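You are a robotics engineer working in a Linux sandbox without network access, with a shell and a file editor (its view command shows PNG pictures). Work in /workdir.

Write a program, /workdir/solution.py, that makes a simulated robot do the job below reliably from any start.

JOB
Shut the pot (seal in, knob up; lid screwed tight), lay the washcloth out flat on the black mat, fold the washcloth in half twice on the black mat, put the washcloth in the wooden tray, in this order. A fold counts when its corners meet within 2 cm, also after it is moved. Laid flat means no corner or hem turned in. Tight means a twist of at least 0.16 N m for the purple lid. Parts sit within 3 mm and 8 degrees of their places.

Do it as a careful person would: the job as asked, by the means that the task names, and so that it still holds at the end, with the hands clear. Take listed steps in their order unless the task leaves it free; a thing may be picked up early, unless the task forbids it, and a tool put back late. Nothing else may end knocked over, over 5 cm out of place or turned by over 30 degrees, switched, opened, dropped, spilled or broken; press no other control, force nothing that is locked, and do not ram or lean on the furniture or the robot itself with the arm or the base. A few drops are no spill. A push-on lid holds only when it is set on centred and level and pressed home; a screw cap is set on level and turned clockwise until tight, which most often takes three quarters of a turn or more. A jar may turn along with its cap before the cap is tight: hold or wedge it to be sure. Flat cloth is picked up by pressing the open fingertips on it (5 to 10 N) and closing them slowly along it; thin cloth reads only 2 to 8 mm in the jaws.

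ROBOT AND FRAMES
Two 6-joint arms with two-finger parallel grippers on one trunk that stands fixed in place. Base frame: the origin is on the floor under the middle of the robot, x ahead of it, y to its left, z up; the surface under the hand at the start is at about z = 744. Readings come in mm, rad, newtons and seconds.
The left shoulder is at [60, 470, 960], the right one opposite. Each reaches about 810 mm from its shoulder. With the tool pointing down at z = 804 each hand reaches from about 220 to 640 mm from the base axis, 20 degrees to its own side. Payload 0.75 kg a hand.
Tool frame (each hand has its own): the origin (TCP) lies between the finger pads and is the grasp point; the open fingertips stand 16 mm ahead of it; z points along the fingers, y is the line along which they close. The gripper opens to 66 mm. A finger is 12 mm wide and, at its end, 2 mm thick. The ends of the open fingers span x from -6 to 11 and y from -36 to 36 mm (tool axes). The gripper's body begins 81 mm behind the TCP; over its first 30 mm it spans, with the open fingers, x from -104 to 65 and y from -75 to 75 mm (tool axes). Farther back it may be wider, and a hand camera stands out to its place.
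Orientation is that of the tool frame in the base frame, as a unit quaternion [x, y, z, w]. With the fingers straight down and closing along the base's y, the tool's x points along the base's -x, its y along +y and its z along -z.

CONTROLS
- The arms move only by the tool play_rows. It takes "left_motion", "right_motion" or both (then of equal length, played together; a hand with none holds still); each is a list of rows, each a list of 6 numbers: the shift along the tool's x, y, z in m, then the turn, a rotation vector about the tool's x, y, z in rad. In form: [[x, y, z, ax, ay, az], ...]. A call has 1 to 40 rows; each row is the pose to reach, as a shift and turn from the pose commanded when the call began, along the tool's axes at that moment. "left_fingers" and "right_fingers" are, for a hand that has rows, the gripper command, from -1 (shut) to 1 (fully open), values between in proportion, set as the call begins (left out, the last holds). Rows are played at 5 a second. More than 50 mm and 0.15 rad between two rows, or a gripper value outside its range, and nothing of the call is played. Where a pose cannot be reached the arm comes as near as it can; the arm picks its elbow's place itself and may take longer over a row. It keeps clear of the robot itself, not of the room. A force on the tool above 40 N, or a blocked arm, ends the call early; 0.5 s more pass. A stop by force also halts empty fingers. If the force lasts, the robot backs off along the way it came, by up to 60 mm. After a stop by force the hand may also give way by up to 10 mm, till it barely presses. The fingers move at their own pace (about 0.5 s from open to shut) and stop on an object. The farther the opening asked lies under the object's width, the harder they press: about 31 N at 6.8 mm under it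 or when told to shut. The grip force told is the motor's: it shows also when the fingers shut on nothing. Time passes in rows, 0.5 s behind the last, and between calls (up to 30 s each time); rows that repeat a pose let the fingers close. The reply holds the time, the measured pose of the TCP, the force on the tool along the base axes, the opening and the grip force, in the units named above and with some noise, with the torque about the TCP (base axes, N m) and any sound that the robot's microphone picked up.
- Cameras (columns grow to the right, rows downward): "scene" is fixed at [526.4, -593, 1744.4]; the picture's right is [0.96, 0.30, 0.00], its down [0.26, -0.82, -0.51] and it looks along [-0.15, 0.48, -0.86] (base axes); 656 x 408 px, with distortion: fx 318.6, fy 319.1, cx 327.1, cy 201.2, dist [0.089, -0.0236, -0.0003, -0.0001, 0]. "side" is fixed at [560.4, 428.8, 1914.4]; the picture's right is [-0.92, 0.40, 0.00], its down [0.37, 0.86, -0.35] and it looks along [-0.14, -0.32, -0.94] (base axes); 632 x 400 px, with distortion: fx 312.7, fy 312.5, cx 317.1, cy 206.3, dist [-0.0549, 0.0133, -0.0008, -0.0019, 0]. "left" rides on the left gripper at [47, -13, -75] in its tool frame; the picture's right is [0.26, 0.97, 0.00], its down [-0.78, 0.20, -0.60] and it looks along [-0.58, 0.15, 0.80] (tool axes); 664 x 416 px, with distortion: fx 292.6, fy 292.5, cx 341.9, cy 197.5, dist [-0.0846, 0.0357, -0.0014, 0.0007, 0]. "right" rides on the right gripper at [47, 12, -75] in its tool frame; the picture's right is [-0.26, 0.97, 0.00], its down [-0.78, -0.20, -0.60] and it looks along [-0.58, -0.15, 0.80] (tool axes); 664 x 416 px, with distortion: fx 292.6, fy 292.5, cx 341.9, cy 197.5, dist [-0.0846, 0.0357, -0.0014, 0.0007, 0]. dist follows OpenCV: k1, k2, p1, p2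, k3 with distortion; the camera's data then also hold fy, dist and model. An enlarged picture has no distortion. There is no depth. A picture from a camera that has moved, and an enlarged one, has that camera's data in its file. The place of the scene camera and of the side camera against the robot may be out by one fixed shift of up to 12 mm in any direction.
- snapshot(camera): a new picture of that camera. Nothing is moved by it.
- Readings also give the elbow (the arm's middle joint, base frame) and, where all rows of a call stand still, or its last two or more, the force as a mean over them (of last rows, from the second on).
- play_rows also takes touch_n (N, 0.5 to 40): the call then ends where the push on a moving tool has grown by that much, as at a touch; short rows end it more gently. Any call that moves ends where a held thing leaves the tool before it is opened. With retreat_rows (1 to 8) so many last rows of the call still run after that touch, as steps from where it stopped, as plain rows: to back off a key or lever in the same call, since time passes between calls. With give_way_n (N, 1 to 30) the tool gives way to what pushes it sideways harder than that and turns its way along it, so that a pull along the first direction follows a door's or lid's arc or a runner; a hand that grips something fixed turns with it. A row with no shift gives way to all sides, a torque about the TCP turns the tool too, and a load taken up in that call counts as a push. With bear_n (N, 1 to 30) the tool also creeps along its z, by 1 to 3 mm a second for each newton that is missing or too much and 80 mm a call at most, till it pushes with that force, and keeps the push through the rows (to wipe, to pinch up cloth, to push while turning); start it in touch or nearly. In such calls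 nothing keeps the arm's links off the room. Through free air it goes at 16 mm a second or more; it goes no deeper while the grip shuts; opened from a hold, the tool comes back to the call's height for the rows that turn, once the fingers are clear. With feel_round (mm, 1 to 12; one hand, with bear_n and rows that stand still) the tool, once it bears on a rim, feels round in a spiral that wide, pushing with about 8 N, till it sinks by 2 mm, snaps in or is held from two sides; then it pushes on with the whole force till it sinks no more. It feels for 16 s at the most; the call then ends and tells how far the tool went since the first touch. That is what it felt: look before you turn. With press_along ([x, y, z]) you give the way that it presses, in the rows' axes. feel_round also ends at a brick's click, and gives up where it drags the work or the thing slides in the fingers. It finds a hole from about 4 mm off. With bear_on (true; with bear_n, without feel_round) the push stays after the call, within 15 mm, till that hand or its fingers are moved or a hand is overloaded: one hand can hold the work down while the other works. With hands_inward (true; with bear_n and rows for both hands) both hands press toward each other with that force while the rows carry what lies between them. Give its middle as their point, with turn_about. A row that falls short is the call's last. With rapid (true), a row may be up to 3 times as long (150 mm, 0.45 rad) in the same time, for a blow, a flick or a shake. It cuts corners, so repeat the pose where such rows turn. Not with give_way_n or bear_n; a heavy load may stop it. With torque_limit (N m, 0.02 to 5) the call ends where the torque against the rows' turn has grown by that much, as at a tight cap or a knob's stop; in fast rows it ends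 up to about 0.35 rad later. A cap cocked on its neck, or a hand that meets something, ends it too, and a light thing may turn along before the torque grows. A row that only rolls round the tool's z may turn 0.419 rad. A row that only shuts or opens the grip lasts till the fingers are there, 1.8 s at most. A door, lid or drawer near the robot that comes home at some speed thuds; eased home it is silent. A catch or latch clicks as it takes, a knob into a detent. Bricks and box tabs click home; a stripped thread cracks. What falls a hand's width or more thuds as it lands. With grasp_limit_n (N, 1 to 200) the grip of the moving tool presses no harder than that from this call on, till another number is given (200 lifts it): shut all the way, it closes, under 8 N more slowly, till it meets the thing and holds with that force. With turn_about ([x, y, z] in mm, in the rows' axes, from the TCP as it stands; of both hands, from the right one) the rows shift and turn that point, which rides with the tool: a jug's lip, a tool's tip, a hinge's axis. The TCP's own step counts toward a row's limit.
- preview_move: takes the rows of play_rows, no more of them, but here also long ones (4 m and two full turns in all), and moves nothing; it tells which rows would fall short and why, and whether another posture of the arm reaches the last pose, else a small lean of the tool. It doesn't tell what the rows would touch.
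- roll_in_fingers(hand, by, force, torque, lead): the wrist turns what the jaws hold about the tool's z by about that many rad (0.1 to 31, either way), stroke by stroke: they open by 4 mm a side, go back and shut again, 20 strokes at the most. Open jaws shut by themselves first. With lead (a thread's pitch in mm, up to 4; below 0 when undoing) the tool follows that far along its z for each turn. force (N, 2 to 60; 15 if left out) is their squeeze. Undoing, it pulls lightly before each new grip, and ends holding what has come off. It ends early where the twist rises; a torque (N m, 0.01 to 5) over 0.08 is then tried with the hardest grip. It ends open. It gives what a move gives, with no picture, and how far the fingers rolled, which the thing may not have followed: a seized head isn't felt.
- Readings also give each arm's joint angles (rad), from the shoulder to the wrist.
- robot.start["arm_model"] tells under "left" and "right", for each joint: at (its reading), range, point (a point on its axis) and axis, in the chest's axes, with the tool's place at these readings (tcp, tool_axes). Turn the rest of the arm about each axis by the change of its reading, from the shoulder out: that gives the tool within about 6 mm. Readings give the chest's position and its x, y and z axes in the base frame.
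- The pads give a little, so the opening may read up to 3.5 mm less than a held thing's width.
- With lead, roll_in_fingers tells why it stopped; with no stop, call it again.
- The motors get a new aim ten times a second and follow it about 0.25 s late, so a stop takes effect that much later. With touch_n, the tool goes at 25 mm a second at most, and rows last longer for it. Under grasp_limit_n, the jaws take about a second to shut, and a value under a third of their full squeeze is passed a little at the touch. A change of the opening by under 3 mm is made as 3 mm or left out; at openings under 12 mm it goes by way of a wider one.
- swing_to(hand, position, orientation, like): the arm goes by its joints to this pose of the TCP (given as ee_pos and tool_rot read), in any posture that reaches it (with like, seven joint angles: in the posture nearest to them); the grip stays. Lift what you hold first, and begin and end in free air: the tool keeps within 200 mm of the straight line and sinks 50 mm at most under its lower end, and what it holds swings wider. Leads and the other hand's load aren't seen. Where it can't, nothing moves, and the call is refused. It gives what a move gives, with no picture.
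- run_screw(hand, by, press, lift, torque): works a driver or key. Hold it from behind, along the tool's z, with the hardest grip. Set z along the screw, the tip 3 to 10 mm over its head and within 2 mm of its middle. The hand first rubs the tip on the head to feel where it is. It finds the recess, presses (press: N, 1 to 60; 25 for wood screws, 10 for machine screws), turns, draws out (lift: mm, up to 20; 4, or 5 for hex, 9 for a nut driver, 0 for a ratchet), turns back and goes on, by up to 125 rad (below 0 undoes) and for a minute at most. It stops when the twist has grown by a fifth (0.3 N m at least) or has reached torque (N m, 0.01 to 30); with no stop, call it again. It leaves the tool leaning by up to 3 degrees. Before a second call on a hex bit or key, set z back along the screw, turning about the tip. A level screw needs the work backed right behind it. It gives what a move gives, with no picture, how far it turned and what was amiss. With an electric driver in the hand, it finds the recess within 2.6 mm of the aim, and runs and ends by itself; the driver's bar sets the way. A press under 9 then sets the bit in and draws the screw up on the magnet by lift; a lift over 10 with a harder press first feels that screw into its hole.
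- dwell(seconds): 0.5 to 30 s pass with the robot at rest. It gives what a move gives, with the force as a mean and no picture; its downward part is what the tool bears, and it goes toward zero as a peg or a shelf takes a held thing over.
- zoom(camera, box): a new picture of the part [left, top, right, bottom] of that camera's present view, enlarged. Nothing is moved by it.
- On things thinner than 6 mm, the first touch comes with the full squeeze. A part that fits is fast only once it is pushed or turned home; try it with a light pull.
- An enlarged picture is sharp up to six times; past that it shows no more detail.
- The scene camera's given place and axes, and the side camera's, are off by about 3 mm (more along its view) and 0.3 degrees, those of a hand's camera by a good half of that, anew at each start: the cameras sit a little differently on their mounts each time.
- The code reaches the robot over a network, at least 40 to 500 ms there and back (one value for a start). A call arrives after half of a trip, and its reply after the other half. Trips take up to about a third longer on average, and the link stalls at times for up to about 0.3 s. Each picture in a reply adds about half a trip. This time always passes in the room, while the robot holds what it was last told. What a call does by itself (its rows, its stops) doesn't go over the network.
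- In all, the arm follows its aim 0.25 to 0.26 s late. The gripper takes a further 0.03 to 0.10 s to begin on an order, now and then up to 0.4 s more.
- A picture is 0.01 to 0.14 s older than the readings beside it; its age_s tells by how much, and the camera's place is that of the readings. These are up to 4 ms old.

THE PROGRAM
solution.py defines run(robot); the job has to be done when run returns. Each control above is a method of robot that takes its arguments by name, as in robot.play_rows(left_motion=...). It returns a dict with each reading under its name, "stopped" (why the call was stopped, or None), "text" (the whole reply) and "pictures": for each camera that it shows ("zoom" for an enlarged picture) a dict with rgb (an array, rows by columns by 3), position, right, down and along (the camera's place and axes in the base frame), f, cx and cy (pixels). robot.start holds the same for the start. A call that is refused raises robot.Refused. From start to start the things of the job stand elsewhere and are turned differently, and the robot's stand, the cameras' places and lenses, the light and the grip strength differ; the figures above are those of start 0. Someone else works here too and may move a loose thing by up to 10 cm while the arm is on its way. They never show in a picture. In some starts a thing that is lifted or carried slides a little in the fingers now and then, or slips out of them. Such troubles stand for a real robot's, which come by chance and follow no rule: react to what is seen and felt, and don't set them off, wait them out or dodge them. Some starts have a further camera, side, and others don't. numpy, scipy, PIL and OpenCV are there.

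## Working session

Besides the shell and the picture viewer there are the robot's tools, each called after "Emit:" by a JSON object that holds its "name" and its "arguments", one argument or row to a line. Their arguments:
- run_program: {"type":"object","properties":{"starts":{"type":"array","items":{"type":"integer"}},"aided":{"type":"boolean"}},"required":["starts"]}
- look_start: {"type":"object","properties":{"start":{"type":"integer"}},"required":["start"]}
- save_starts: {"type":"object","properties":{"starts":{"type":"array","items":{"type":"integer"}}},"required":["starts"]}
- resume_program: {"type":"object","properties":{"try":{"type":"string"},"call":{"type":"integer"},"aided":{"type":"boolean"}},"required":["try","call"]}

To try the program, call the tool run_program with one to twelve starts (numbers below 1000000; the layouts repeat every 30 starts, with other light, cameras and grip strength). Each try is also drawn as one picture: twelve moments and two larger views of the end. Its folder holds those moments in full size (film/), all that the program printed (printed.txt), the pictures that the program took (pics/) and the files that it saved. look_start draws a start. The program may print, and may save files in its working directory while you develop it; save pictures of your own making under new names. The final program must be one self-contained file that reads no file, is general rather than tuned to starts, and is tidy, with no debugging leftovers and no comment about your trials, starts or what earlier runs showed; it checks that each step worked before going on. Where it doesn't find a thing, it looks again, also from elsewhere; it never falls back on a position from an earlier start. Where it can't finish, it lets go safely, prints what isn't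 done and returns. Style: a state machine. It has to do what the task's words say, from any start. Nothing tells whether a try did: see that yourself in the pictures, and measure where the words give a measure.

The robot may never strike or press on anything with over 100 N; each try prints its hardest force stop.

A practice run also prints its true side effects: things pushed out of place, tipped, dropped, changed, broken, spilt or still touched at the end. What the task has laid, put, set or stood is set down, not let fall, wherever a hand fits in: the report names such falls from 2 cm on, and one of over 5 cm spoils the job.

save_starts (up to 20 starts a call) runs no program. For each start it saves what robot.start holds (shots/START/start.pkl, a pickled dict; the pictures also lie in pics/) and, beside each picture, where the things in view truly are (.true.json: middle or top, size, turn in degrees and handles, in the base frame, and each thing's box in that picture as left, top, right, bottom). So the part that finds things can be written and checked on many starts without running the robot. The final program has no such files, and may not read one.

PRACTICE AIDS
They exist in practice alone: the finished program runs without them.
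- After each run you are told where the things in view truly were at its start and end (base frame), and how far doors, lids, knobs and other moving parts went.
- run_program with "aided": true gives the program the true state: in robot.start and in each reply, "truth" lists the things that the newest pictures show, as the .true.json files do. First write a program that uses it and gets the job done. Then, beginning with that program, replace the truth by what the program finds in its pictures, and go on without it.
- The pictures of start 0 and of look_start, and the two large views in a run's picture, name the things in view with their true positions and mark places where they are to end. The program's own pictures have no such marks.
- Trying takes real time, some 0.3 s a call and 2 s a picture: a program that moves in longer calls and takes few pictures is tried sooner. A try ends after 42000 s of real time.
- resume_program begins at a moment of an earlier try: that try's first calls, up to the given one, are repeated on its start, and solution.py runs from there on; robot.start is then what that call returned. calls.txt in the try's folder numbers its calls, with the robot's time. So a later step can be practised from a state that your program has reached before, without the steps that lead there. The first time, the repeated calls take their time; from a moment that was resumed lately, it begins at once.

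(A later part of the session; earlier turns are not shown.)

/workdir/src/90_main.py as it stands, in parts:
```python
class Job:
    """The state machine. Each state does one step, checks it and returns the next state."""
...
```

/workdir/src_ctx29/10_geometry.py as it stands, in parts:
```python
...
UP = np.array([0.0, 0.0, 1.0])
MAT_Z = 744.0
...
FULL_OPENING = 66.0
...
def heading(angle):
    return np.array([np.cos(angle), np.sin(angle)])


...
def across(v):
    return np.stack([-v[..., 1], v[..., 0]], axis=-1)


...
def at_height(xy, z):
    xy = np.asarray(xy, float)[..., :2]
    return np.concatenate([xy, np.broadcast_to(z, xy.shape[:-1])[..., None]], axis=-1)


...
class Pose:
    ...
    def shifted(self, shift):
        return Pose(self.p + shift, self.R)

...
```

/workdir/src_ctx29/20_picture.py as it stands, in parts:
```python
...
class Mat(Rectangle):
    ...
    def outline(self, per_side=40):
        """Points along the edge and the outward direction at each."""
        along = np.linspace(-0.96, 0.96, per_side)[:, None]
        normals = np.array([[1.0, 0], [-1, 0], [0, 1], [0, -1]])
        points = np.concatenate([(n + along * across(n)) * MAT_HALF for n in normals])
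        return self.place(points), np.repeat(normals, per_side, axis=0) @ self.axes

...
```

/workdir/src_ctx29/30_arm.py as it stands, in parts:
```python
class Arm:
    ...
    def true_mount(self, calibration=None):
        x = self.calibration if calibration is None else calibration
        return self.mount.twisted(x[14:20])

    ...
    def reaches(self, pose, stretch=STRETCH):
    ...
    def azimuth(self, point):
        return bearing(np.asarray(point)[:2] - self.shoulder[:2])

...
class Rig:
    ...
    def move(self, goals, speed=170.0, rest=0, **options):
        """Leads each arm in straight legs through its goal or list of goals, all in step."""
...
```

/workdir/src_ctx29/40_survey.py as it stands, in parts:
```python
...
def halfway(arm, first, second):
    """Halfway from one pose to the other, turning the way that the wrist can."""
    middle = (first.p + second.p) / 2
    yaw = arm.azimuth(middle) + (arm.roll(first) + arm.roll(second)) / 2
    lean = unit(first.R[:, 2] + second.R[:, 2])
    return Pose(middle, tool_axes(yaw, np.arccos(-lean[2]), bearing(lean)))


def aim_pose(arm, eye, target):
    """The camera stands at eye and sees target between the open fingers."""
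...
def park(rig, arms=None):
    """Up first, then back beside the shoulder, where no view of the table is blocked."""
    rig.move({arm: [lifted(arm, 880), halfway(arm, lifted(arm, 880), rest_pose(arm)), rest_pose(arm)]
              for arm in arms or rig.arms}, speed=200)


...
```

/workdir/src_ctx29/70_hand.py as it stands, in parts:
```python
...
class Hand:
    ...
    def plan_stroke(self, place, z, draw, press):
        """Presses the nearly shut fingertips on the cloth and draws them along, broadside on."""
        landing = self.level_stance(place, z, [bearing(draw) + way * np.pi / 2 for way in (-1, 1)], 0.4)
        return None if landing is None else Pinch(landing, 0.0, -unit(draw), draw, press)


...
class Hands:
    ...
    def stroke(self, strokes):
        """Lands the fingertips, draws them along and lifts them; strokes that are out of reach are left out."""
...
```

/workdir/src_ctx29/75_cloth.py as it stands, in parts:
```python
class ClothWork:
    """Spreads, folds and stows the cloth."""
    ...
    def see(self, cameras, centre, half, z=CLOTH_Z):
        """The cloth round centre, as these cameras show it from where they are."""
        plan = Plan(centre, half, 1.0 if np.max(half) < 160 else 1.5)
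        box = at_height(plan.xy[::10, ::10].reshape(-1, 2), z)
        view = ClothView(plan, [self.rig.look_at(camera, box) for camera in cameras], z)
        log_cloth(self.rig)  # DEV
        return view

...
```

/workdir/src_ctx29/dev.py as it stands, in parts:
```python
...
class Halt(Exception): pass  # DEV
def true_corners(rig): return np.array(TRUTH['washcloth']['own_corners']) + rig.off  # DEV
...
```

```bash
cd /workdir && for r in 243 246; do for f in runs/${r}_*/log.txt; do echo $f; grep -E "REL (fold1|staggered|tail|fold2)|TAIL|TROUBLE fold" $f | sed 's/off plan.*notch/notch/; s/ at \[.*//' | cut -c1-150; done; done
```

```text
runs/243_start222/log.txt
[235 471s] REL fold1 BR [493,-194,2] TR-BR [-2,-1,-1] BL [494,100,3] TL-BL [-2,4,-1]
[243 489s] REL staggered BR [493,-194,2] TR-BR [-2,-1,-1] BL [498,83,2] TL-BL [-6,21,0]
[256 517s] TROUBLE fold_twice the finger did not get under the cloth
[411 851s] REL fold1 BR [489,-192,6] TR-BR [-1,0,-5] BL [490,103,7] TL-BL [1,1,-2]
[419 869s] REL staggered BR [489,-191,6] TR-BR [-1,-1,-5] BL [493,90,7] TL-BL [-2,14,-2]
[432 896s] TROUBLE fold_twice the finger did not get under the cloth
[569 1183s] REL fold1 BR [483,-177,14] TR-BR [2,-22,-13] BL [478,106,4] TL-BL [28,-10,3]
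[577 1201s] REL staggered BR [482,-177,14] TR-BR [3,-22,-13] BL [485,94,6] TL-BL [21,2,0]
[590 1228s] TROUBLE fold_twice the finger did not get under the cloth
[668 1375s] REL fold1 BR [486,-182,15] TR-BR [2,-9,-14] BL [490,103,6] TL-BL [-2,3,-5]
[676 1392s] REL staggered BR [483,-180,15] TR-BR [5,-11,-14] BL [495,89,4] TL-BL [-7,17,-3]
[700 1439s] REL tail BR [494,58,1] TR-BR [7,24,5] BL [506,-16,115] TL-BL [2,1,-2]
[701 1439s] TAIL notch [-2.7  2.5]
[705 1442s] TAIL notch [-2.7  2.3]
[717 1460s] REL fold2 BR [494,58,1] TR-BR [8,24,3] BL [498,81,11] TL-BL [-4,5,-9] BL-BR [4,23,10] ALL 28.0 xy 28.0
runs/243_start223/log.txt
[239 402s] REL fold1 BR [468,-148,2] TR-BR [-3,1,-1] BL [466,146,2] TL-BL [-2,4,-1]
[247 417s] REL staggered BR [468,-148,2] TR-BR [-3,1,-1] BL [469,130,1] TL-BL [-5,20,0]
[271 460s] REL tail BR [444,90,3] TR-BR [0,1,2] BL [486,-19,115] TL-BL [-5,1,5]
[272 460s] TAIL notch [-1.6  1.1]
[276 462s] TAIL notch [-3.2  1.7]
[288 476s] REL fold2 BR [444,90,1] TR-BR [0,2,2] BL [453,86,4] TL-BL [-6,7,1] BL-BR [9,-4,3] ALL 10.9 xy 10.8
runs/243_start224/log.txt
[236 407s] REL fold1 BR [470,-135,4] TR-BR [-3,-7,-3] BL [462,154,2] TL-BL [-2,2,-1]
[244 420s] REL staggered BR [469,-135,5] TR-BR [-2,-7,-4] BL [464,144,1] TL-BL [-4,12,0]
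[268 458s] REL tail BR [456,71,1] TR-BR [-2,9,4] BL [479,-21,128] TL-BL [1,3,-4]
[269 458s] TAIL notch [-1.7  0.9]
[273 460s] TAIL notch [-1.3  1.5]
[285 473s] REL fold2 BR [456,71,1] TR-BR [-2,9,1] BL [455,84,5] TL-BL [2,2,-3] BL-BR [-1,13,4] ALL 15.1 xy 15.0
runs/243_start225/log.txt
[261 449s] REL fold1 BR [469,-154,4] TR-BR [-4,4,-3] BL [464,143,3] TL-BL [-2,2,0]
[269 465s] REL staggered BR [469,-154,4] TR-BR [-4,4,-3] BL [468,126,1] TL-BL [-5,19,2]
[293 505s] REL tail BR [444,86,2] TR-BR [-3,-3,8] BL [486,-19,115] TL-BL [-1,2,3]
[294 505s] TAIL notch [-5.7  0.9]
[298 507s] TAIL notch [-3.8  0.6]
[310 522s] REL fold2 BR [444,86,1] TR-BR [-2,-2,6] BL [454,82,7] TL-BL [-3,6,3] BL-BR [10,-4,6] ALL 12.3 xy 12.2
runs/243_start226/log.txt
[239 437s] REL fold1 BR [489,-193,4] TR-BR [-5,-5,-3] BL [472,104,8] TL-BL [13,-18,9]
[239 437s] TROUBLE fold_once the first fold is not neat
[366 686s] REL fold1 BR [490,-200,1] TR-BR [-6,-1,0] BL [479,84,2] TL-BL [10,10,-1]
[374 700s] REL staggered BR [490,-200,1] TR-BR [-6,-1,0] BL [480,76,3] TL-BL [9,18,-2]
[398 745s] REL tail BR [509,78,2] TR-BR [-14,6,4] BL [512,-25,110] TL-BL [11,11,6]
[399 745s] TAIL notch [-15.6   9.8]
[403 747s] TAIL notch [-16.    8.7]
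[415 762s] REL fold2 BR [509,78,2] TR-BR [-15,8,4] BL [493,68,7] TL-BL [10,16,-3] BL-BR [-16,-10,5] ALL 19.5 xy 18.9
runs/243_start227/log.txt
[234 438s] REL fold1 BR [493,-198,13] TR-BR [-3,-2,-12] BL [493,94,3] TL-BL [-1,3,-2]
[242 454s] REL staggered BR [493,-198,13] TR-BR [-3,-2,-12] BL [497,78,3] TL-BL [-5,19,-2]
[266 497s] REL tail BR [490,86,1] TR-BR [-2,-3,11] BL [523,-15,114] TL-BL [-5,7,8]
[267 497s] TAIL notch [-1.9  0.5]
[271 499s] TAIL notch [-2.8  2.4]
[283 515s] REL fold2 BR [490,86,1] TR-BR [-1,3,5] BL [500,79,7] TL-BL [-8,12,2] BL-BR [10,-7,6] ALL 14.9 xy 14.9
runs/243_start228/log.txt
[233 422s] REL fold1 BR [464,-150,4] TR-BR [-4,1,-3] BL [458,137,14] TL-BL [0,11,-13]
[241 438s] REL staggered BR [464,-150,5] TR-BR [-4,1,-4] BL [461,121,14] TL-BL [-3,27,-13]
[265 480s] REL tail BR [438,84,1] TR-BR [-2,-1,2] BL [485,-24,122] TL-BL [-2,11,-4]
[266 480s] TAIL notch [-3.9  0.5]
[270 482s] TAIL notch [-3.3  1.7]
[282 498s] REL fold2 BR [438,84,1] TR-BR [-2,-1,1] BL [451,84,14] TL-BL [-6,7,-13] BL-BR [13,0,13] ALL 19.2 xy 15.0
runs/243_start229/log.txt
[209 405s] REL fold1 BR [458,-198,11] TR-BR [-6,0,-10] BL [466,94,6] TL-BL [-2,1,-5]
[217 422s] REL staggered BR [458,-198,11] TR-BR [-6,1,-10] BL [470,75,9] TL-BL [-6,20,-8]
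[241 468s] REL tail BR [439,76,1] TR-BR [-4,-2,11] BL [473,-22,126] TL-BL [-4,3,1]
[242 468s] TAIL notch [-5.   2.6]
[246 471s] TAIL notch [-1.6  1.1]
[258 488s] REL fold2 BR [439,76,1] TR-BR [-5,1,2] BL [442,80,8] TL-BL [-7,4,-3] BL-BR [3,4,7] ALL 9.9 xy 8.9
runs/243_start230/log.txt
[198 351s] REL fold1 BR [466,-149,5] TR-BR [-5,0,-4] BL [466,148,2] TL-BL [-7,-2,-1]
[206 367s] REL staggered BR [466,-148,5] TR-BR [-5,-1,-4] BL [470,130,3] TL-BL [-11,17,-2]
[230 408s] REL tail BR [439,75,1] TR-BR [-4,2,6] BL [476,-18,122] TL-BL [0,1,-3]
[231 408s] TAIL notch [-1.8  0.6]
[235 411s] TAIL notch [-1.7  0.4]
[247 426s] REL fold2 BR [439,75,1] TR-BR [-3,2,1] BL [439,85,4] TL-BL [-3,1,-1] BL-BR [0,10,3] ALL 11.6 xy 11.4
runs/243_start231/log.txt
[228 426s] REL fold1 BR [461,-206,7] TR-BR [-26,26,-1] BL [465,84,13] TL-BL [-1,10,-12]
[236 441s] REL staggered BR [461,-206,7] TR-BR [-26,26,-1] BL [469,69,14] TL-BL [-5,25,-13]
[260 484s] REL tail BR [427,76,5] TR-BR [-20,-17,-2] BL [470,-24,118] TL-BL [-3,3,5]
[261 484s] TAIL notch [-1.5  1.2]
[265 486s] TAIL notch [-1.7  0.9]
[277 502s] REL fold2 BR [427,75,6] TR-BR [-20,-16,-4] BL [426,68,30] TL-BL [-11,15,-8] BL-BR [-1,-7,24] ALL 35.0 xy 25.6
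runs/243_start232/log.txt
[265 494s] REL fold1 BR [464,-200,10] TR-BR [-2,0,-6] BL [452,84,19] TL-BL [8,14,-18]
[273 510s] REL staggered BR [464,-200,10] TR-BR [-2,0,-6] BL [454,70,20] TL-BL [6,28,-19]
[297 553s] REL tail BR [431,79,6] TR-BR [-2,1,1] BL [475,-23,117] TL-BL [0,4,1]
[298 553s] TAIL notch [-5.3  1.8]
[302 556s] TAIL notch [-4.9  2.6]
[314 572s] REL fold2 BR [432,79,1] TR-BR [-3,2,1] BL [434,75,23] TL-BL [-2,11,-21] BL-BR [2,-4,22] ALL 23.8 xy 11.2
runs/243_start233/log.txt
[411 757s] REL fold1 BR [466,-88,1] TR-BR [-2,-12,0] BL [447,201,2] TL-BL [12,-10,4]
[411 757s] TROUBLE fold_once the first fold is not neat
[538 988s] REL fold1 BR [461,-104,11] TR-BR [1,0,-10] BL [462,189,2] TL-BL [-3,5,-1]
[546 1002s] REL staggered BR [461,-104,11] TR-BR [1,0,-10] BL [465,175,2] TL-BL [-6,19,-1]
[570 1041s] REL tail BR [428,94,1] TR-BR [-12,4,11] BL [480,-13,107] TL-BL [0,3,0]
[571 1041s] TAIL not seen
[575 1043s] TAIL not seen
[579 1045s] TAIL notch [-13.4   9.3]
[591 1059s] REL fold2 BR [428,94,1] TR-BR [-16,8,5] BL [429,94,7] TL-BL [-2,3,-4] BL-BR [1,0,6] ALL 18.8 xy 18.8
runs/246_start234/log.txt
[273 543s] REL fold1 BR [465,-104,6] TR-BR [-7,-2,-5] BL [463,185,10] TL-BL [-1,5,-9]
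[277 549s] REL staggered BR [465,-104,6] TR-BR [-7,-2,-5] BL [463,185,10] TL-BL [-1,5,-9]
[301 596s] REL tail BR [451,88,1] TR-BR [-18,7,6] BL [475,-6,130] TL-BL [0,0,-7]
[302 596s] TAIL notch [-20.4  11.4]
[306 599s] TAIL notch [-18.9  10.7]
[306 599s] TROUBLE fold_twice the corners of the strip's tail do not meet
[440 882s] REL fold1 BR [465,-106,2] TR-BR [-2,4,-1] BL [464,187,10] TL-BL [-3,5,-9]
[448 899s] REL staggered BR [465,-106,2] TR-BR [-2,4,-1] BL [469,170,9] TL-BL [-8,22,-8]
[472 943s] REL tail BR [447,87,2] TR-BR [-8,3,11] BL [479,-7,124] TL-BL [-1,3,-4]
[473 943s] TAIL notch [-7.7  8.5]
[477 945s] TAIL notch [-9.9  8.7]
[489 962s] REL fold2 BR [447,87,1] TR-BR [-6,5,2] BL [451,90,13] TL-BL [-3,3,-10] BL-BR [4,3,12] ALL 14.3 xy 10.2
runs/246_start235/log.txt
[448 963s] REL fold1 BR [487,-203,9] TR-BR [-2,-2,-8] BL [479,88,14] TL-BL [3,0,-13]
[456 980s] REL staggered BR [486,-202,10] TR-BR [-2,-3,-9] BL [483,71,15] TL-BL [-1,17,-14]
[480 1026s] REL tail BR [461,85,1] TR-BR [1,0,4] BL [511,-22,115] TL-BL [-2,2,0]
[481 1026s] TAIL not seen
[485 1029s] TAIL not seen
[489 1032s] TAIL notch [-1.8  0.4]
[501 1049s] REL fold2 BR [461,85,1] TR-BR [1,0,4] BL [457,81,18] TL-BL [0,7,-12] BL-BR [-4,-4,17] ALL 17.9 xy 7.0
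runs/246_start236/log.txt
[249 495s] REL fold1 BR [481,-208,1] TR-BR [-5,-5,0] BL [489,85,9] TL-BL [0,-1,-8]
[257 511s] REL staggered BR [480,-207,1] TR-BR [-4,-6,0] BL [494,70,7] TL-BL [-5,14,-6]
[281 556s] REL tail BR [477,80,7] TR-BR [-4,5,6] BL [512,-19,120] TL-BL [0,2,-2]
[282 556s] TAIL not seen
[286 558s] TAIL notch [-3.3  1.4]
[298 575s] REL fold2 BR [478,81,5] TR-BR [-3,6,4] BL [477,86,13] TL-BL [-1,3,-1] BL-BR [-1,5,8] ALL 10.8 xy 8.2
runs/246_start237/log.txt
[224 386s] REL fold1 BR [503,-197,7] TR-BR [-2,-1,-4] BL [501,100,6] TL-BL [-5,-3,-5]
[232 401s] REL staggered BR [502,-197,8] TR-BR [-1,-1,-4] BL [508,77,5] TL-BL [-12,20,-4]
[256 441s] REL tail BR [500,77,1] TR-BR [-8,6,4] BL [523,-13,123] TL-BL [-1,-2,-4]
[257 441s] TAIL notch [-9.2  9.4]
[261 443s] TAIL notch [-9.1  9.3]
[273 457s] REL fold2 BR [500,77,1] TR-BR [-6,7,1] BL [491,82,10] TL-BL [-1,-3,-5] BL-BR [-9,5,9] ALL 13.7 xy 10.3
runs/246_start238/log.txt
[196 314s] REL fold1 BR [461,-150,11] TR-BR [-3,-3,-10] BL [466,144,5] TL-BL [-3,-1,-4]
[204 327s] REL staggered BR [460,-150,11] TR-BR [-2,-3,-10] BL [470,127,5] TL-BL [-7,16,-4]
[228 364s] REL tail BR [445,68,1] TR-BR [-9,5,8] BL [472,-20,131] TL-BL [-2,2,-4]
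[229 364s] TAIL notch [-11.5   9.7]
[233 366s] TAIL notch [-8.7 10.3]
[245 380s] REL fold2 BR [445,68,1] TR-BR [-9,7,1] BL [445,77,10] TL-BL [-5,-1,-8] BL-BR [0,9,9] ALL 12.7 xy 11.4
runs/246_start239/log.txt
[200 382s] REL fold1 BR [465,-191,5] TR-BR [-2,-2,-4] BL [466,105,3] TL-BL [-3,-2,-2]
[208 400s] REL staggered BR [465,-191,5] TR-BR [-2,-2,-4] BL [473,90,2] TL-BL [-10,13,-1]
[232 446s] REL tail BR [446,78,2] TR-BR [-4,4,5] BL [484,-21,126] TL-BL [-4,0,-3]
[233 446s] TAIL notch [-1.9  0.4]
[237 449s] TAIL notch [-1.8  0.7]
[249 466s] REL fold2 BR [446,78,1] TR-BR [-3,5,0] BL [454,88,5] TL-BL [-6,1,-4] BL-BR [8,10,4] ALL 13.4 xy 12.8
runs/246_start240/log.txt
[193 315s] REL fold1 BR [463,-146,9] TR-BR [-2,-3,-8] BL [463,151,6] TL-BL [-2,-4,-5]
[201 329s] REL staggered BR [462,-145,9] TR-BR [-1,-4,-8] BL [471,130,7] TL-BL [-10,17,-6]
[225 367s] REL tail BR [445,79,1] TR-BR [-1,2,7] BL [472,-22,131] TL-BL [-4,2,-2]
[226 367s] TAIL notch [-1.8  0.5]
[230 369s] TAIL notch [-1.5  1.2]
[242 383s] REL fold2 BR [445,79,1] TR-BR [-1,3,4] BL [444,89,10] TL-BL [-4,4,-7] BL-BR [-1,10,9] ALL 15.0 xy 14.9
runs/246_start241/log.txt
[230 370s] REL fold1 BR [494,-187,2] TR-BR [-2,-2,-1] BL [490,106,3] TL-BL [-5,0,-2]
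[238 383s] REL staggered BR [494,-187,2] TR-BR [-2,-2,-1] BL [494,89,1] TL-BL [-9,17,0]
[262 420s] REL tail BR [492,85,9] TR-BR [0,0,2] BL [516,-19,125] TL-BL [-4,4,1]
[263 420s] TAIL notch [-1.9  0.3]
[267 422s] TAIL notch [-3.2  1.6]
[279 434s] REL fold2 BR [493,86,2] TR-BR [0,0,2] BL [495,91,6] TL-BL [-4,4,-1] BL-BR [2,5,4] ALL 9.7 xy 9.2
runs/246_start242/log.txt
[417 778s] REL fold1 BR [460,-136,14] TR-BR [2,-9,-10] BL [468,149,2] TL-BL [-2,1,-1]
[425 793s] REL staggered BR [459,-136,14] TR-BR [3,-9,-9] BL [471,137,2] TL-BL [-5,13,-1]
[449 832s] REL tail BR [452,63,1] TR-BR [-7,10,4] BL [478,-17,129] TL-BL [-2,0,-3]
[450 832s] TAIL notch [-12.1  17.9]
[454 834s] TAIL notch [-9.9 14.6]
[454 834s] TROUBLE fold_twice the corners of the strip's tail do not meet
[617 1158s] REL fold1 BR [461,-137,15] TR-BR [-1,-7,-14] BL [467,154,8] TL-BL [-3,-1,-7]
[625 1174s] REL staggered BR [459,-135,16] TR-BR [1,-9,-15] BL [472,139,9] TL-BL [-8,14,-8]
[649 1214s] REL tail BR [458,70,1] TR-BR [-11,11,0] BL [469,-21,135] TL-BL [1,2,-4]
[650 1214s] TAIL notch [-12.3  12. ]
[654 1216s] TAIL notch [-11.8  12.2]
[654 1216s] TROUBLE fold_twice the corners of the strip's tail do not meet
[1237 2444s] REL fold1 BR [463,-139,2] TR-BR [-1,-3,-1] BL [463,152,2] TL-BL [-2,3,-1]
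[1245 2458s] REL staggered BR [463,-139,3] TR-BR [-1,-3,-2] BL [467,133,1] TL-BL [-6,22,0]
[1269 2498s] REL tail BR [447,64,3] TR-BR [-14,10,3] BL [476,-20,126] TL-BL [1,0,-2]
[1270 2498s] TAIL notch [-14.1  11.9]
[1274 2500s] TAIL notch [-14.1  11.8]
[1274 2500s] TROUBLE fold_twice the corners of the strip's tail do not meet
runs/246_start243/log.txt
[189 375s] REL fold1 BR [534,-193,9] TR-BR [-2,-1,-8] BL [533,102,6] TL-BL [-3,1,-5]
[197 392s] REL staggered BR [532,-192,9] TR-BR [0,-2,-8] BL [537,89,7] TL-BL [-7,14,-6]
[221 438s] REL tail BR [564,92,1] TR-BR [-7,8,7] BL [556,15,118] TL-BL [-1,2,-1]
[222 438s] TAIL notch [-2.9  2.3]
[226 441s] TAIL notch [-1.8  0.6]
[238 458s] REL fold2 BR [565,92,1] TR-BR [-8,11,1] BL [564,106,10] TL-BL [-3,3,-8] BL-BR [-1,14,9] ALL 17.5 xy 17.5
runs/246_start244/log.txt
[224 465s] REL fold1 BR [495,-204,9] TR-BR [-2,-4,-8] BL [491,85,10] TL-BL [-3,2,-9]
[232 483s] REL staggered BR [494,-204,10] TR-BR [-1,-4,-9] BL [495,70,6] TL-BL [-7,17,-5]
[256 530s] REL tail BR [491,80,5] TR-BR [-4,4,7] BL [522,-19,125] TL-BL [-4,4,0]
[257 530s] TAIL notch [-1.   1.7]
[261 533s] TAIL notch [-1.4  1.3]
[273 551s] REL fold2 BR [491,81,1] TR-BR [-3,4,6] BL [489,88,17] TL-BL [-5,5,-12] BL-BR [-2,7,16] ALL 17.6 xy 13.9
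runs/246_start245/log.txt
[259 449s] REL fold1 BR [532,-142,3] TR-BR [0,1,-2] BL [534,153,5] TL-BL [-1,1,0]
[267 464s] REL staggered BR [532,-142,3] TR-BR [0,1,-2] BL [539,136,5] TL-BL [-6,18,0]
[291 502s] REL tail BR [510,96,5] TR-BR [-1,1,2] BL [562,3,114] TL-BL [-2,3,0]
[292 502s] TAIL not seen
[296 504s] TAIL not seen
[300 506s] TAIL notch [-1.9  0.4]
[312 520s] REL fold2 BR [510,96,5] TR-BR [-1,1,2] BL [514,93,9] TL-BL [-7,4,3] BL-BR [4,-3,4] ALL 8.6 xy 8.1
```

```bash
cd /workdir && for r in 246 247 249 250 251; do for f in runs/${r}_*/log.txt; do echo $f; grep -E "sheet|STATE fold_once|REL (flat|stowed)" $f | grep -B1 -A1 -E "STATE fold_once|REL stowed" | grep -v -E "STATE|^--" | sed 's/sheet.*share/share/' | grep -v "share 0.2" | cut -c1-150; done; done; sed -n 1,60p tools/ft7.py; sed -n 1,40p tools/looks.py; cat src/40_survey.py | sed -n 1,200p | grep -n -A22 "def aim_pose\|def watch_pose"
```

```text
runs/246_start234/log.txt
[251 504s] share 0.982 flaws [10.  9.  7.  4.] turn 2.86
[253 507s] REL flat 2 1 0 3 BR [635,-71,6] TR-BR [-295,-17,0] BL [615,213,9] TL-BL [-289,-9,-8]
[418 845s] share 0.980 flaws [ 2.  3. 12.  3.] turn 0.0
[420 848s] REL flat 2 1 0 3 BR [632,-99,1] TR-BR [-297,5,9] BL [627,191,8] TL-BL [-290,7,-6]
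[520 1013s] REL stowed BR [526,-238,3] TR-BR [-5,7,1] BL [514,-227,14] TL-BL [7,3,-9] BL-BR [-12,11,11] ALL 19.6 xy 16.3
runs/246_start235/log.txt
[426 923s] share 0.967 flaws [ 6.  5.  3. -3.] turn 2.11
[428 926s] REL flat 0 3 2 1 BR [649,-135,3] TR-BR [-292,-9,3] BL [633,157,10] TL-BL [-285,-9,-5]
[532 1104s] REL stowed BR [571,-326,3] TR-BR [0,1,4] BL [561,-316,16] TL-BL [4,2,-12] BL-BR [-10,10,13] ALL 19.2 xy 14.1
runs/246_start236/log.txt
[227 458s] share 0.980 flaws [-2.  0. 10.  4.] turn -3.01
[229 461s] REL flat 1 0 3 2 BR [640,-168,1] TR-BR [-288,13,9] BL [656,119,10] TL-BL [-292,20,-5]
[329 628s] REL stowed BR [586,-342,7] TR-BR [-6,8,1] BL [582,-335,12] TL-BL [-1,4,-2] BL-BR [-4,7,5] ALL 12.4 xy 12.1
runs/246_start237/log.txt
[202 352s] share 0.967 flaws [1. 2. 5. 2.] turn -3.39
[204 355s] REL flat 3 2 1 0 BR [640,-160,5] TR-BR [-287,18,-2] BL [660,135,2] TL-BL [-293,10,6]
[304 504s] REL stowed BR [631,-295,3] TR-BR [-6,10,0] BL [622,-285,11] TL-BL [-2,1,-5] BL-BR [-9,10,8] ALL 15.8 xy 15.6
runs/246_start238/log.txt
[174 284s] share 0.974 flaws [ 4.  4.  1. -2.] turn 1.04
[176 285s] REL flat 2 1 0 3 BR [632,-119,7] TR-BR [-296,-13,-1] BL [624,171,2] TL-BL [-292,-13,8]
[276 421s] REL stowed BR [540,-249,3] TR-BR [-6,8,2] BL [538,-241,12] TL-BL [-3,1,-6] BL-BR [-2,8,9] ALL 12.2 xy 10.3
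runs/246_start239/log.txt
[178 343s] share 0.989 flaws [6. 4. 4. 2.] turn 2.91
[180 346s] REL flat 0 1 2 3 BR [633,-118,3] TR-BR [-293,-24,4] BL [615,172,1] TL-BL [-292,-22,3]
[280 521s] REL stowed BR [508,-289,3] TR-BR [-3,4,0] BL [513,-284,8] TL-BL [-2,-1,-3] BL-BR [5,5,5] ALL 9.5 xy 8.1
runs/246_start240/log.txt
[171 283s] share 0.989 flaws [-3. -0.  1.  9.] turn -2.35
[173 285s] REL flat 1 0 3 2 BR [616,-154,7] TR-BR [-292,14,-4] BL [638,140,5] TL-BL [-296,14,-1]
[273 426s] REL stowed BR [502,-291,3] TR-BR [-3,6,4] BL [501,-283,13] TL-BL [-3,5,-5] BL-BR [-1,8,10] ALL 14.5 xy 13.6
runs/246_start241/log.txt
[208 338s] share 0.998 flaws [6. 2. 5. 3.] turn 1.39
[210 340s] REL flat 2 1 0 3 BR [664,-133,1] TR-BR [-296,-11,4] BL [657,158,1] TL-BL [-294,-9,4]
[310 477s] REL stowed BR [600,-319,4] TR-BR [-2,2,2] BL [597,-314,8] TL-BL [-1,1,-1] BL-BR [-3,5,4] ALL 7.8 xy 7.2
runs/246_start242/log.txt
[395 745s] share 0.963 flaws [ 6.  6.  4. 12.] turn -0.12
[397 747s] REL flat 1 2 3 0 BR [613,-125,10] TR-BR [-284,1,-6] BL [630,166,1] TL-BL [-292,0,16]
[595 1125s] share 0.959 flaws [-6.  6.  2. 10.] turn 1.38
[597 1127s] REL flat 3 0 1 2 BR [630,-116,10] TR-BR [-288,-12,-9] BL [628,175,6] TL-BL [-290,-11,2]
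[1215 2411s] share 0.985 flaws [12.  5.  4.  2.] turn 0.42
[1217 2413s] REL flat 0 3 2 1 BR [637,-117,1] TR-BR [-295,-8,4] BL [632,170,1] TL-BL [-292,-3,9]
runs/246_start243/log.txt
[167 336s] share 1.007 flaws [4. 4. 4. 9.] turn -1.45
[169 339s] REL flat 1 0 3 2 BR [696,-157,7] TR-BR [-292,9,0] BL [707,138,2] TL-BL [-297,6,5]
[269 513s] REL stowed BR [575,-308,3] TR-BR [-5,8,3] BL [578,-303,9] TL-BL [-2,6,-2] BL-BR [3,5,6] ALL 11.7 xy 11.0
runs/246_start244/log.txt
[202 425s] share 0.974 flaws [ 3.  7.  4. -3.] turn -0.34
[204 429s] REL flat 0 3 2 1 BR [650,-140,7] TR-BR [-293,-5,3] BL [647,148,5] TL-BL [-293,-5,0]
[304 608s] REL stowed BR [536,-326,3] TR-BR [-5,5,5] BL [524,-320,17] TL-BL [1,1,-11] BL-BR [-12,6,14] ALL 19.4 xy 13.4
runs/246_start245/log.txt
[237 416s] share 0.967 flaws [8. 4. 0. 1.] turn 1.85
[239 418s] REL flat 0 3 2 1 BR [692,-107,1] TR-BR [-291,-12,3] BL [676,184,1] TL-BL [-293,-12,11]
[343 566s] REL stowed BR [681,-280,3] TR-BR [1,2,2] BL [679,-269,9] TL-BL [0,2,-1] BL-BR [-2,11,6] ALL 14.1 xy 13.2
runs/247_start235/log.txt
runs/249_start242/log.txt
[760 1458s] share 0.977 flaws [11. -1.  4. -1.] turn -0.26
runs/250_start235/log.txt
[330 712s] share 0.960 flaws [12.  7. 13.  3.] turn 0.62
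runs/251_start235/log.txt
import pickle,numpy as np,re,sys,glob
R=pickle.load(open('/workdir/viz/ft.pkl','rb')); S={s['name']:s for s in pickle.load(open('/workdir/viz/fs.pkl','rb'))}; by={}
for r in R:
    r['id']=int(np.argmin(np.linalg.norm(S[r['name']]['c']-r['t'],axis=1))); r['c5']=r['f']['gB']+r['f']['w8']/2; by.setdefault(r['name'],[]).append(r)
N=['FL','NL','NR','FR']
face=lambda rs:(rs[1]['id']-rs[0]['id'])%4
out=[]
for d in sorted(sum((glob.glob('runs/%s_*'%a) for a in sys.argv[1:]),[])):
    nm=d[5:].replace('start',''); prev=st=''; lays=[]
    for l in open(d+'/log.txt'):
        m=re.match(r'\[(\d+) (\d+)s\] (.*)',l)
        if not m: continue
        x=m[3]
        if x.startswith('HANG'): lead=x.split()[1]
        if x.startswith('STATE'):
            prev,st=st,x.split()[1]
            if st=='lay': lays.append(dict(kind=prev,looks=[],lead=lead))
        if x.startswith('sheet') and st in('lay','groom') and nm+'@'+m[1] in by: lays[-1]['looks'].append(by[nm+'@'+m[1]])
    lays=[l for l in lays if l['looks']]
    for a,b in zip(lays,lays[1:]):
        if b['kind']!='stretch': continue
        for r in a['looks'][-1]:
            if r['c5']>13:
                q=[q for q in b['looks'][-1] if q['id']==r['id']]
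                if not q: continue
                q=q[0]; tail={'left':2,'right':1}[b['lead']]
                role='tail' if q['k']==tail else 'neigh' if q['k'] in(1,2) else 'head' if q['k']==(tail+2)%4 else 'free'
                out.append(' '.join((role.ljust(5),r['name'].ljust(13),N[r['k']],'c5 %2.0f z %2.0f ins %3.0f ->'%(r['c5'],r['t'][2],r['inside']),N[q['k']],'flip' if face(a['looks'][-1])!=face(b['looks'][-1]) else 'same','c5 %2.0f z %2.0f ins %3.0f'%(q['c5'],q['t'][2],q['inside']))))
print('\n'.join(sorted(out)))
# index of all 'sheet' looks: pictures (file + meta) and truth -> viz/looks.pkl
import glob,pickle,re,os,sys,numpy as np
out=[]
for d in sorted(sum((glob.glob('/workdir/runs/%s_*'%a) for a in sys.argv[1:]),[])):
    if not os.path.exists(d+'/pics.pkl'): continue
    try: P=pickle.load(open(d+'/pics.pkl','rb'))
    except Exception as e: print(d,e); continue
    fs=sorted((f for f in glob.glob(d+'/pics/*.png') if '/000_' not in f),key=lambda f:int(os.path.basename(f).split('_')[0]))
    if len(fs)!=len(P): print(d,len(fs),len(P))
    for f,n in zip(fs,sorted(P)): P[n]['file']=f; P[n]['rgb']=None
    state=''; L=open(d+'/log.txt').read().split('\n'); off=np.zeros(3)
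    for i,l in enumerate(L):
        m=re.match(r'\[(\d+) (\d+)s\] (.*)',l)
        if not m: continue
        n,x=int(m[1]),m[3]
        if x.startswith('mat ['): off=np.array(re.search(r'off \[(.*?)\]',x)[1].split(),float)
        if x.startswith('STATE'): state=x.split()[1]
        if x.startswith('sheet') and n in P and 'washcloth' in P[n]['truth']:
            ps=[P[n]]
            while n-len(ps) in P and len(ps)<3 and P[n-len(ps)]['camera']!='scene': ps.insert(0,P[n-len(ps)])
            if any('file' not in p for p in ps): continue
            t=P[n]['truth']['washcloth']
            nxt=[y.split()[3] for y in L[i+1:i+40] if 'STATE' in y and 'judge' not in y][:1]
            out.append(dict(name=os.path.basename(d).replace('start','')+'@%d'%n,state=state,next=(nxt or [''])[0],mid=np.array(re.match(r'sheet \[(.*?)\]',x)[1].split(),float),
               ps=[{k:v for k,v in p.items() if k!='truth'} for p in ps],c=np.array(t['own_corners'])+off-[0,0,744],open=t['lies_open'],top=t['top_z']-744))
pickle.dump(out,open('/workdir/viz/looks.pkl','wb'))
from collections import Counter
print(len(out),Counter(o['state'] for o in out))
24:def aim_pose(arm, eye, target):
25-    """The camera stands at eye and sees target between the open fingers."""
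26-    sight = unit([0, 0, FINGER_TIP] - arm.mount.p)
27-    side = unit(np.cross(sight, np.cross([0, 1, 0], sight)))
28-    line = unit(target - eye)
29-    axes = tool_axes(bearing(line), np.arccos(-line[2])) @ np.array([np.cross(side, sight), side, sight])
30-    return Pose(eye - axes @ arm.mount.p, axes)
31-
32-
33:def watch_pose(arm, target, farthest=610.0):
34-    """The camera sees target from as far off and as steeply above as it can, just short of the fingertips."""
35-    target, azimuth = at_height(target, MAT_Z), arm.azimuth(target)
36-    for distance in np.arange(farthest, 250, -40):
37-        beyond = target + at_height(0.105 * distance * heading(azimuth), 0.0)
38-        for slant in np.r_[0.2:1.3:0.04, 0.16:-0.1:-0.04]:
39-            pose = aim_pose(arm, target - distance * tool_axes(azimuth, slant)[:, 2], beyond)
40-            if arm.reaches(pose, arm.STRETCH - 15):
41-                return pose
42-    return rest_pose(arm)
43-
44-
45-def rest_pose(arm):
46-    return Pose(arm.shoulder + [230, -arm.side * 30, 60], tool_axes(-arm.side * 0.15))
47-
48-
49-def park(rig, arms=None):
50-    """Up first, then back beside the shoulder, where no view of the table is blocked."""
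51-    rig.move({arm: [lifted(arm, 880), halfway(arm, lifted(arm, 880), rest_pose(arm)), rest_pose(arm)]
52-              for arm in arms or rig.arms}, speed=200)
53-
54-
55-# Places from the mat's middle (y to the arm's own side), height, yaw and tilt in degrees.
```

```bash
cd /workdir && cat mk; grep -n -A32 "def plan_stroke" src/70_hand.py; grep -n -A26 "def stroke\|def land" src/70_hand.py; grep -n -A22 "^class Plan" src/20_picture.py; sed -n 1,23p src/40_survey.py; sed -n 55,100p src/40_survey.py
```

```text
#!/bin/bash
# dev build: mk 'key=value, ...' [extra files]
cd /workdir; P="$1"; shift
(cat src/10_geometry.py src/dev.py src/[2-9]*.py "$@"; echo "PARAMS.update(dict($P))  # DEV") > solution.py; python3 -m py_compile solution.py
96:    def plan_stroke(self, place, z, draw, press):
97-        """Presses the nearly shut fingertips on the cloth and draws them along, broadside on."""
98-        landing = self.level_stance(place, z, [bearing(draw) + way * np.pi / 2 for way in (-1, 1)], 0.4)
99-        return None if landing is None else Pinch(landing, 0.0, -unit(draw), draw, press)
100-
101-
102-class Hem:
103-    """A hem that both hands hold by its scooped corners.
104-
105-    Its axis is the bearing from the right hand to the left. A hand's flip tells how far the cloth has swung
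106-    over under it: SAME_FACE as it was scooped, HANGING, or TURNED_OVER."""
107-
108-    SAME_FACE, HANGING, TURNED_OVER = -1.0, 0.0, 1.0
109-
110-    def __init__(self, corners, ways):
111-        """ways: for each hand, which way this hem ran from its corner when that was scooped."""
112-        self.width = CLOTH_SIDE
113-        self.sides, self.yaws, self.twists = {}, {}, {}
114-        for hand, way in ways.items():
115-            corner, pinch = corners[hand], hand.pinch
116-            side = self.sides[hand] = np.sign(across(way) @ corner.inward)
117-            self.width -= max((pinch.stance[:2] - corner.place) @ way, 8.0)
118-            self.yaws[hand] = pinch.stance[3] - bearing(pinch.inward) + side * np.pi / 2
119-            self.twists[hand] = side * np.clip(np.arcsin(np.clip(way @ pinch.inward, -1, 1)), 0.0, 1.1)
120-
121-    def stances(self, middle, z, axis, flips=HANGING):
122-        found = {}
123-        for hand, twist in self.twists.items():
124-            hanging = wrap(self.yaws[hand] + axis + (hand.arm.side + 1) * np.pi / 2)
125-            flip = flips[hand] if isinstance(flips, dict) else flips
126-            found[hand] = stance(middle + hand.arm.side * self.width / 2 * heading(axis), z, hanging + flip * twist)
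127-        return found
128-
156:    def land(self, pinches):
157-        """Presses the open fingertips down for each hand's pinch, all at once."""
158-        if None in pinches.values():
159-            raise Trouble("the cloth is out of reach")
160-        approach, landing = {}, {}
161-        for hand, pinch in pinches.items():
162-            arm, goal = hand.arm, pinch.pose
163-            pressed = arm.pushing(goal, -pinch.press * UP)
164-            above = goal.shifted(10 * UP - 22 * goal.R[:, 2])
165-            approach[arm] = [halfway(arm, arm.pose, above), above] + [arm.pushing(goal, pull * UP) for pull in (12, 5)]
166-            landing[arm] = [arm.pushing(goal, 2 * UP), goal, pressed, pressed.shifted(pinch.draw)]
167-        if (self.rig.move(approach, openings={hand.arm: pinch.opening for hand, pinch in pinches.items()}, rest=1)
168-                or self.rig.move(landing, speed=30, rest=1, touching=True)):
169-            raise Trouble("the hand did not get to the cloth")
170-
171:    def stroke(self, strokes):
172-        """Lands the fingertips, draws them along and lifts them; strokes that are out of reach are left out."""
173-        if None in strokes.values():
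174-            return
175-        self.hover(strokes)
176-        self.land(strokes)
177-        for hand, s in strokes.items(): log("  stroked", hand.arm.name, s.stance[:3], "by", hand.place - MAT_Z * UP - s.stance[:3], hand.arm.force)  # DEV
178-        self.lift(strokes)
179-
180-    def lift(self, hands):
181-        self.rig.move({hand.arm: within_reach(hand.arm, hand.arm.pose.shifted(40 * UP)) for hand in hands}, speed=80)
182-
183-    def pinch(self, pinches):
184-        """Lands the fingertips and shuts them."""
185-        self.land(pinches)
186-        for hand, pinch in pinches.items():
187-            hand.pinch, hand.nip = pinch, pinch.nip
188-            log("  landed", hand.arm.name, pinch.stance[:3], "off", hand.place - pinch.stance[:3] - MAT_Z * UP, "yaw", np.degrees(pinch.stance[3]), "lean", np.degrees(pinch.stance[4:]), "roll", np.degrees(hand.arm.pose.R[:2, 2] @ pinch.inward), hand.arm.force)  # DEV
189-        if any(pinch.follow for pinch in pinches.values()):
190-            goals = {hand.arm: hand.arm.aim.shifted(at_height(pinch.follow * pinch.inward, 0.0))
191-                     for hand, pinch in pinches.items()}
192-            self.rig.move(goals, speed=30, rest=3, touching=True,
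193-                          openings=dict.fromkeys(goals, 0), grasp_limit_n=self.GRIP)
194-        else:
195-            self.rig.shut([hand.arm for hand in pinches], self.GRIP)
196-        for hand, pinch in pinches.items():
197-            hand.stance = np.r_[hand.place - MAT_Z * UP, pinch.stance[3:]]
50:class Plan:
51-    """A level grid on which pictures are laid out as seen from above."""
52-
53-    def __init__(self, centre, half, step):
54-        half = np.broadcast_to(half, 2)
55-        self.corner = np.asarray(centre, float)[:2] + half
56-        self.step = float(step)
57-        self.shape = tuple(np.round(2 * half / step).astype(int) + 1)
58-        rows, columns = np.indices(self.shape)
59-        self.xy = self.place(np.dstack([columns, rows]))
60-
61-    def place(self, cells):
62-        return self.corner - self.step * np.asarray(cells, float)[..., ::-1]
63-
64-    def cell(self, xy):
65-        return ((self.corner - np.asarray(xy, float)[..., :2]) / self.step)[..., ::-1]
66-
67-    def draw(self, picture, z, image=None):
68-        return picture.sample(picture.project(at_height(self.xy, z)), image)
69-
70-
71-def disc(radius):
72-    size = 2 * int(round(radius)) + 1
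def within_reach(arm, pose):
    """The pose, drawn in towards the shoulder as far as it needs to be."""
    for _ in range(40):
        if length(arm.wrist(arm.reading_for(pose, 1)) - arm.shoulder) < arm.STRETCH - 5:
            break
        pose = pose.shifted(-10 * at_height(heading(arm.azimuth(pose.p)), 0.0))
    return pose


def lifted(arm, z):
    """The hand's pose, raised to z if it is lower."""
    here = arm.pose
    return within_reach(arm, Pose(at_height(here.p, max(here.p[2], z)), here.R))


def halfway(arm, first, second):
    """Halfway from one pose to the other, turning the way that the wrist can."""
    middle = (first.p + second.p) / 2
    yaw = arm.azimuth(middle) + (arm.roll(first) + arm.roll(second)) / 2
    lean = unit(first.R[:, 2] + second.R[:, 2])
    return Pose(middle, tool_axes(yaw, np.arccos(-lean[2]), bearing(lean)))


# Places from the mat's middle (y to the arm's own side), height, yaw and tilt in degrees.
SURVEY_VIEWS = ((-200, 330, 990, -50, -15), (-200, 150, 1010, -25, -10), (-230, 150, 900, 10, 15),
                (-60, 160, 890, -50, 30), (20, 230, 960, -115, 20), (-120, 260, 930, -80, 0))


def finger_mask(pictures):
    """Pixels that are dark in all of a hand's pictures."""
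    light = np.sort([picture.colour[..., 2] for picture in pictures], axis=0)[-2]
    return cv2.dilate((light < -0.85).astype(np.uint8), disc(5)).astype(np.float32)


def calibrate_arms(rig, mat):
    pictures = {arm: [] for arm in rig.arms}
    for x, y, z, yaw, tilt in SURVEY_VIEWS:
        goals = {}
        for arm in rig.arms:
            place = at_height(mat.place([x, arm.side * y]), z)
            axes = tool_axes(arm.side * np.radians(yaw), np.radians(tilt), arm.azimuth(place))
            goals[arm] = within_reach(arm, Pose(place, axes))
        rig.move(goals, speed=200, rest=2)
        for arm in rig.arms:
            pictures[arm].append(rig.look(arm.name))
    for arm in rig.arms:
        arm.fingers = finger_mask(pictures[arm])
    return all([arm.calibrate(pictures[arm], mat, (60, 40, 20, 10, 5)) > 150 for arm in rig.arms])
```

```bash
cd /workdir && cat > exp/b1.py <<'E'


RAISED_TIP, TURNED_TIP = 15.0, 17.0
ClothWork.TAIL_TOLERANCE = 99
def low_look(self, arm, back, high):
    tip = self.sheet.far_left.place
    way = heading(arm.azimuth(tip))
    pose = aim_pose(arm, at_height(tip - back * way, MAT_Z + high), at_height(tip, MAT_Z))
    if not arm.reaches(pose): log('LOW unreachable', arm.name, back, high, pose.p); return
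    st = self.rig.move({arm: [halfway(arm, arm.pose, pose.shifted(60 * UP)), pose.shifted(30 * UP), pose]}, rest=2, openings={arm: FULL_OPENING})
    eye = (arm.pose @ arm.true_mount()).p
    view = self.see([arm.name], tip + 50 * way, 130, MAT_Z)
    if not view.found: log('LOW none'); return
    def far(v):
        o = v.outline[np.abs((v.outline - tip) @ across(way)) < 35]
        return ((o - eye[:2]) @ way).max()
    seen, real = far(view), far(self.view)
    c = true_corners(self.rig) - [0, 0, MAT_Z]; k = np.argmax(c[:, 2]); H = eye[2] - MAT_Z
    ideal = (((c[:, :2] - eye[:2]) @ way) * H / (H - c[:, 2])).max()
    log('LOW', arm.name, back, high, 'est %.1f' % (H * (1 - real / seen)), 'ideal %.1f' % (H * (1 - real / ideal)), 'true z', c[k, 2], 'top', TRUTH['washcloth']['top_z'] - MAT_Z, 'back %.1f' % (real - (c[k, :2] - eye[:2]) @ way), 'tip-real %.1f' % ((tip - eye[:2]) @ way - real), st)
def stow_exp(job):
    self = job.cloth; rig = self.rig
    low_look(self, rig.right, 230, 75)
    low_look(self, rig.right, 170, 80)
    low_look(self, rig.right, 230, 58)
    c = self.sheet.far_left
    park(rig, [rig.right])
    if (true_corners(rig)[:, 2] - MAT_Z).max() > 10:
        self.hands.stroke({self.left: self.left.plan_stroke(c.place + 22 * c.inward, 6.0, -8 * c.inward, 4.0)})
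        rel(rig, 'pressed')
        self.hands.stroke({self.left: self.left.plan_stroke(c.place + 12 * c.inward, 6.0, -8 * c.inward, 4.0)})
        rel(rig, 'pressed2')
    raise Halt('end')
Job.stow = stow_exp
E
./mk "skip_pot=1,peek=1,checkpoints=1,keep=0,halt_time=480,halt_trouble=('fold_twice','fold_once')" exp/b1.py
```

```text
(no output)
```

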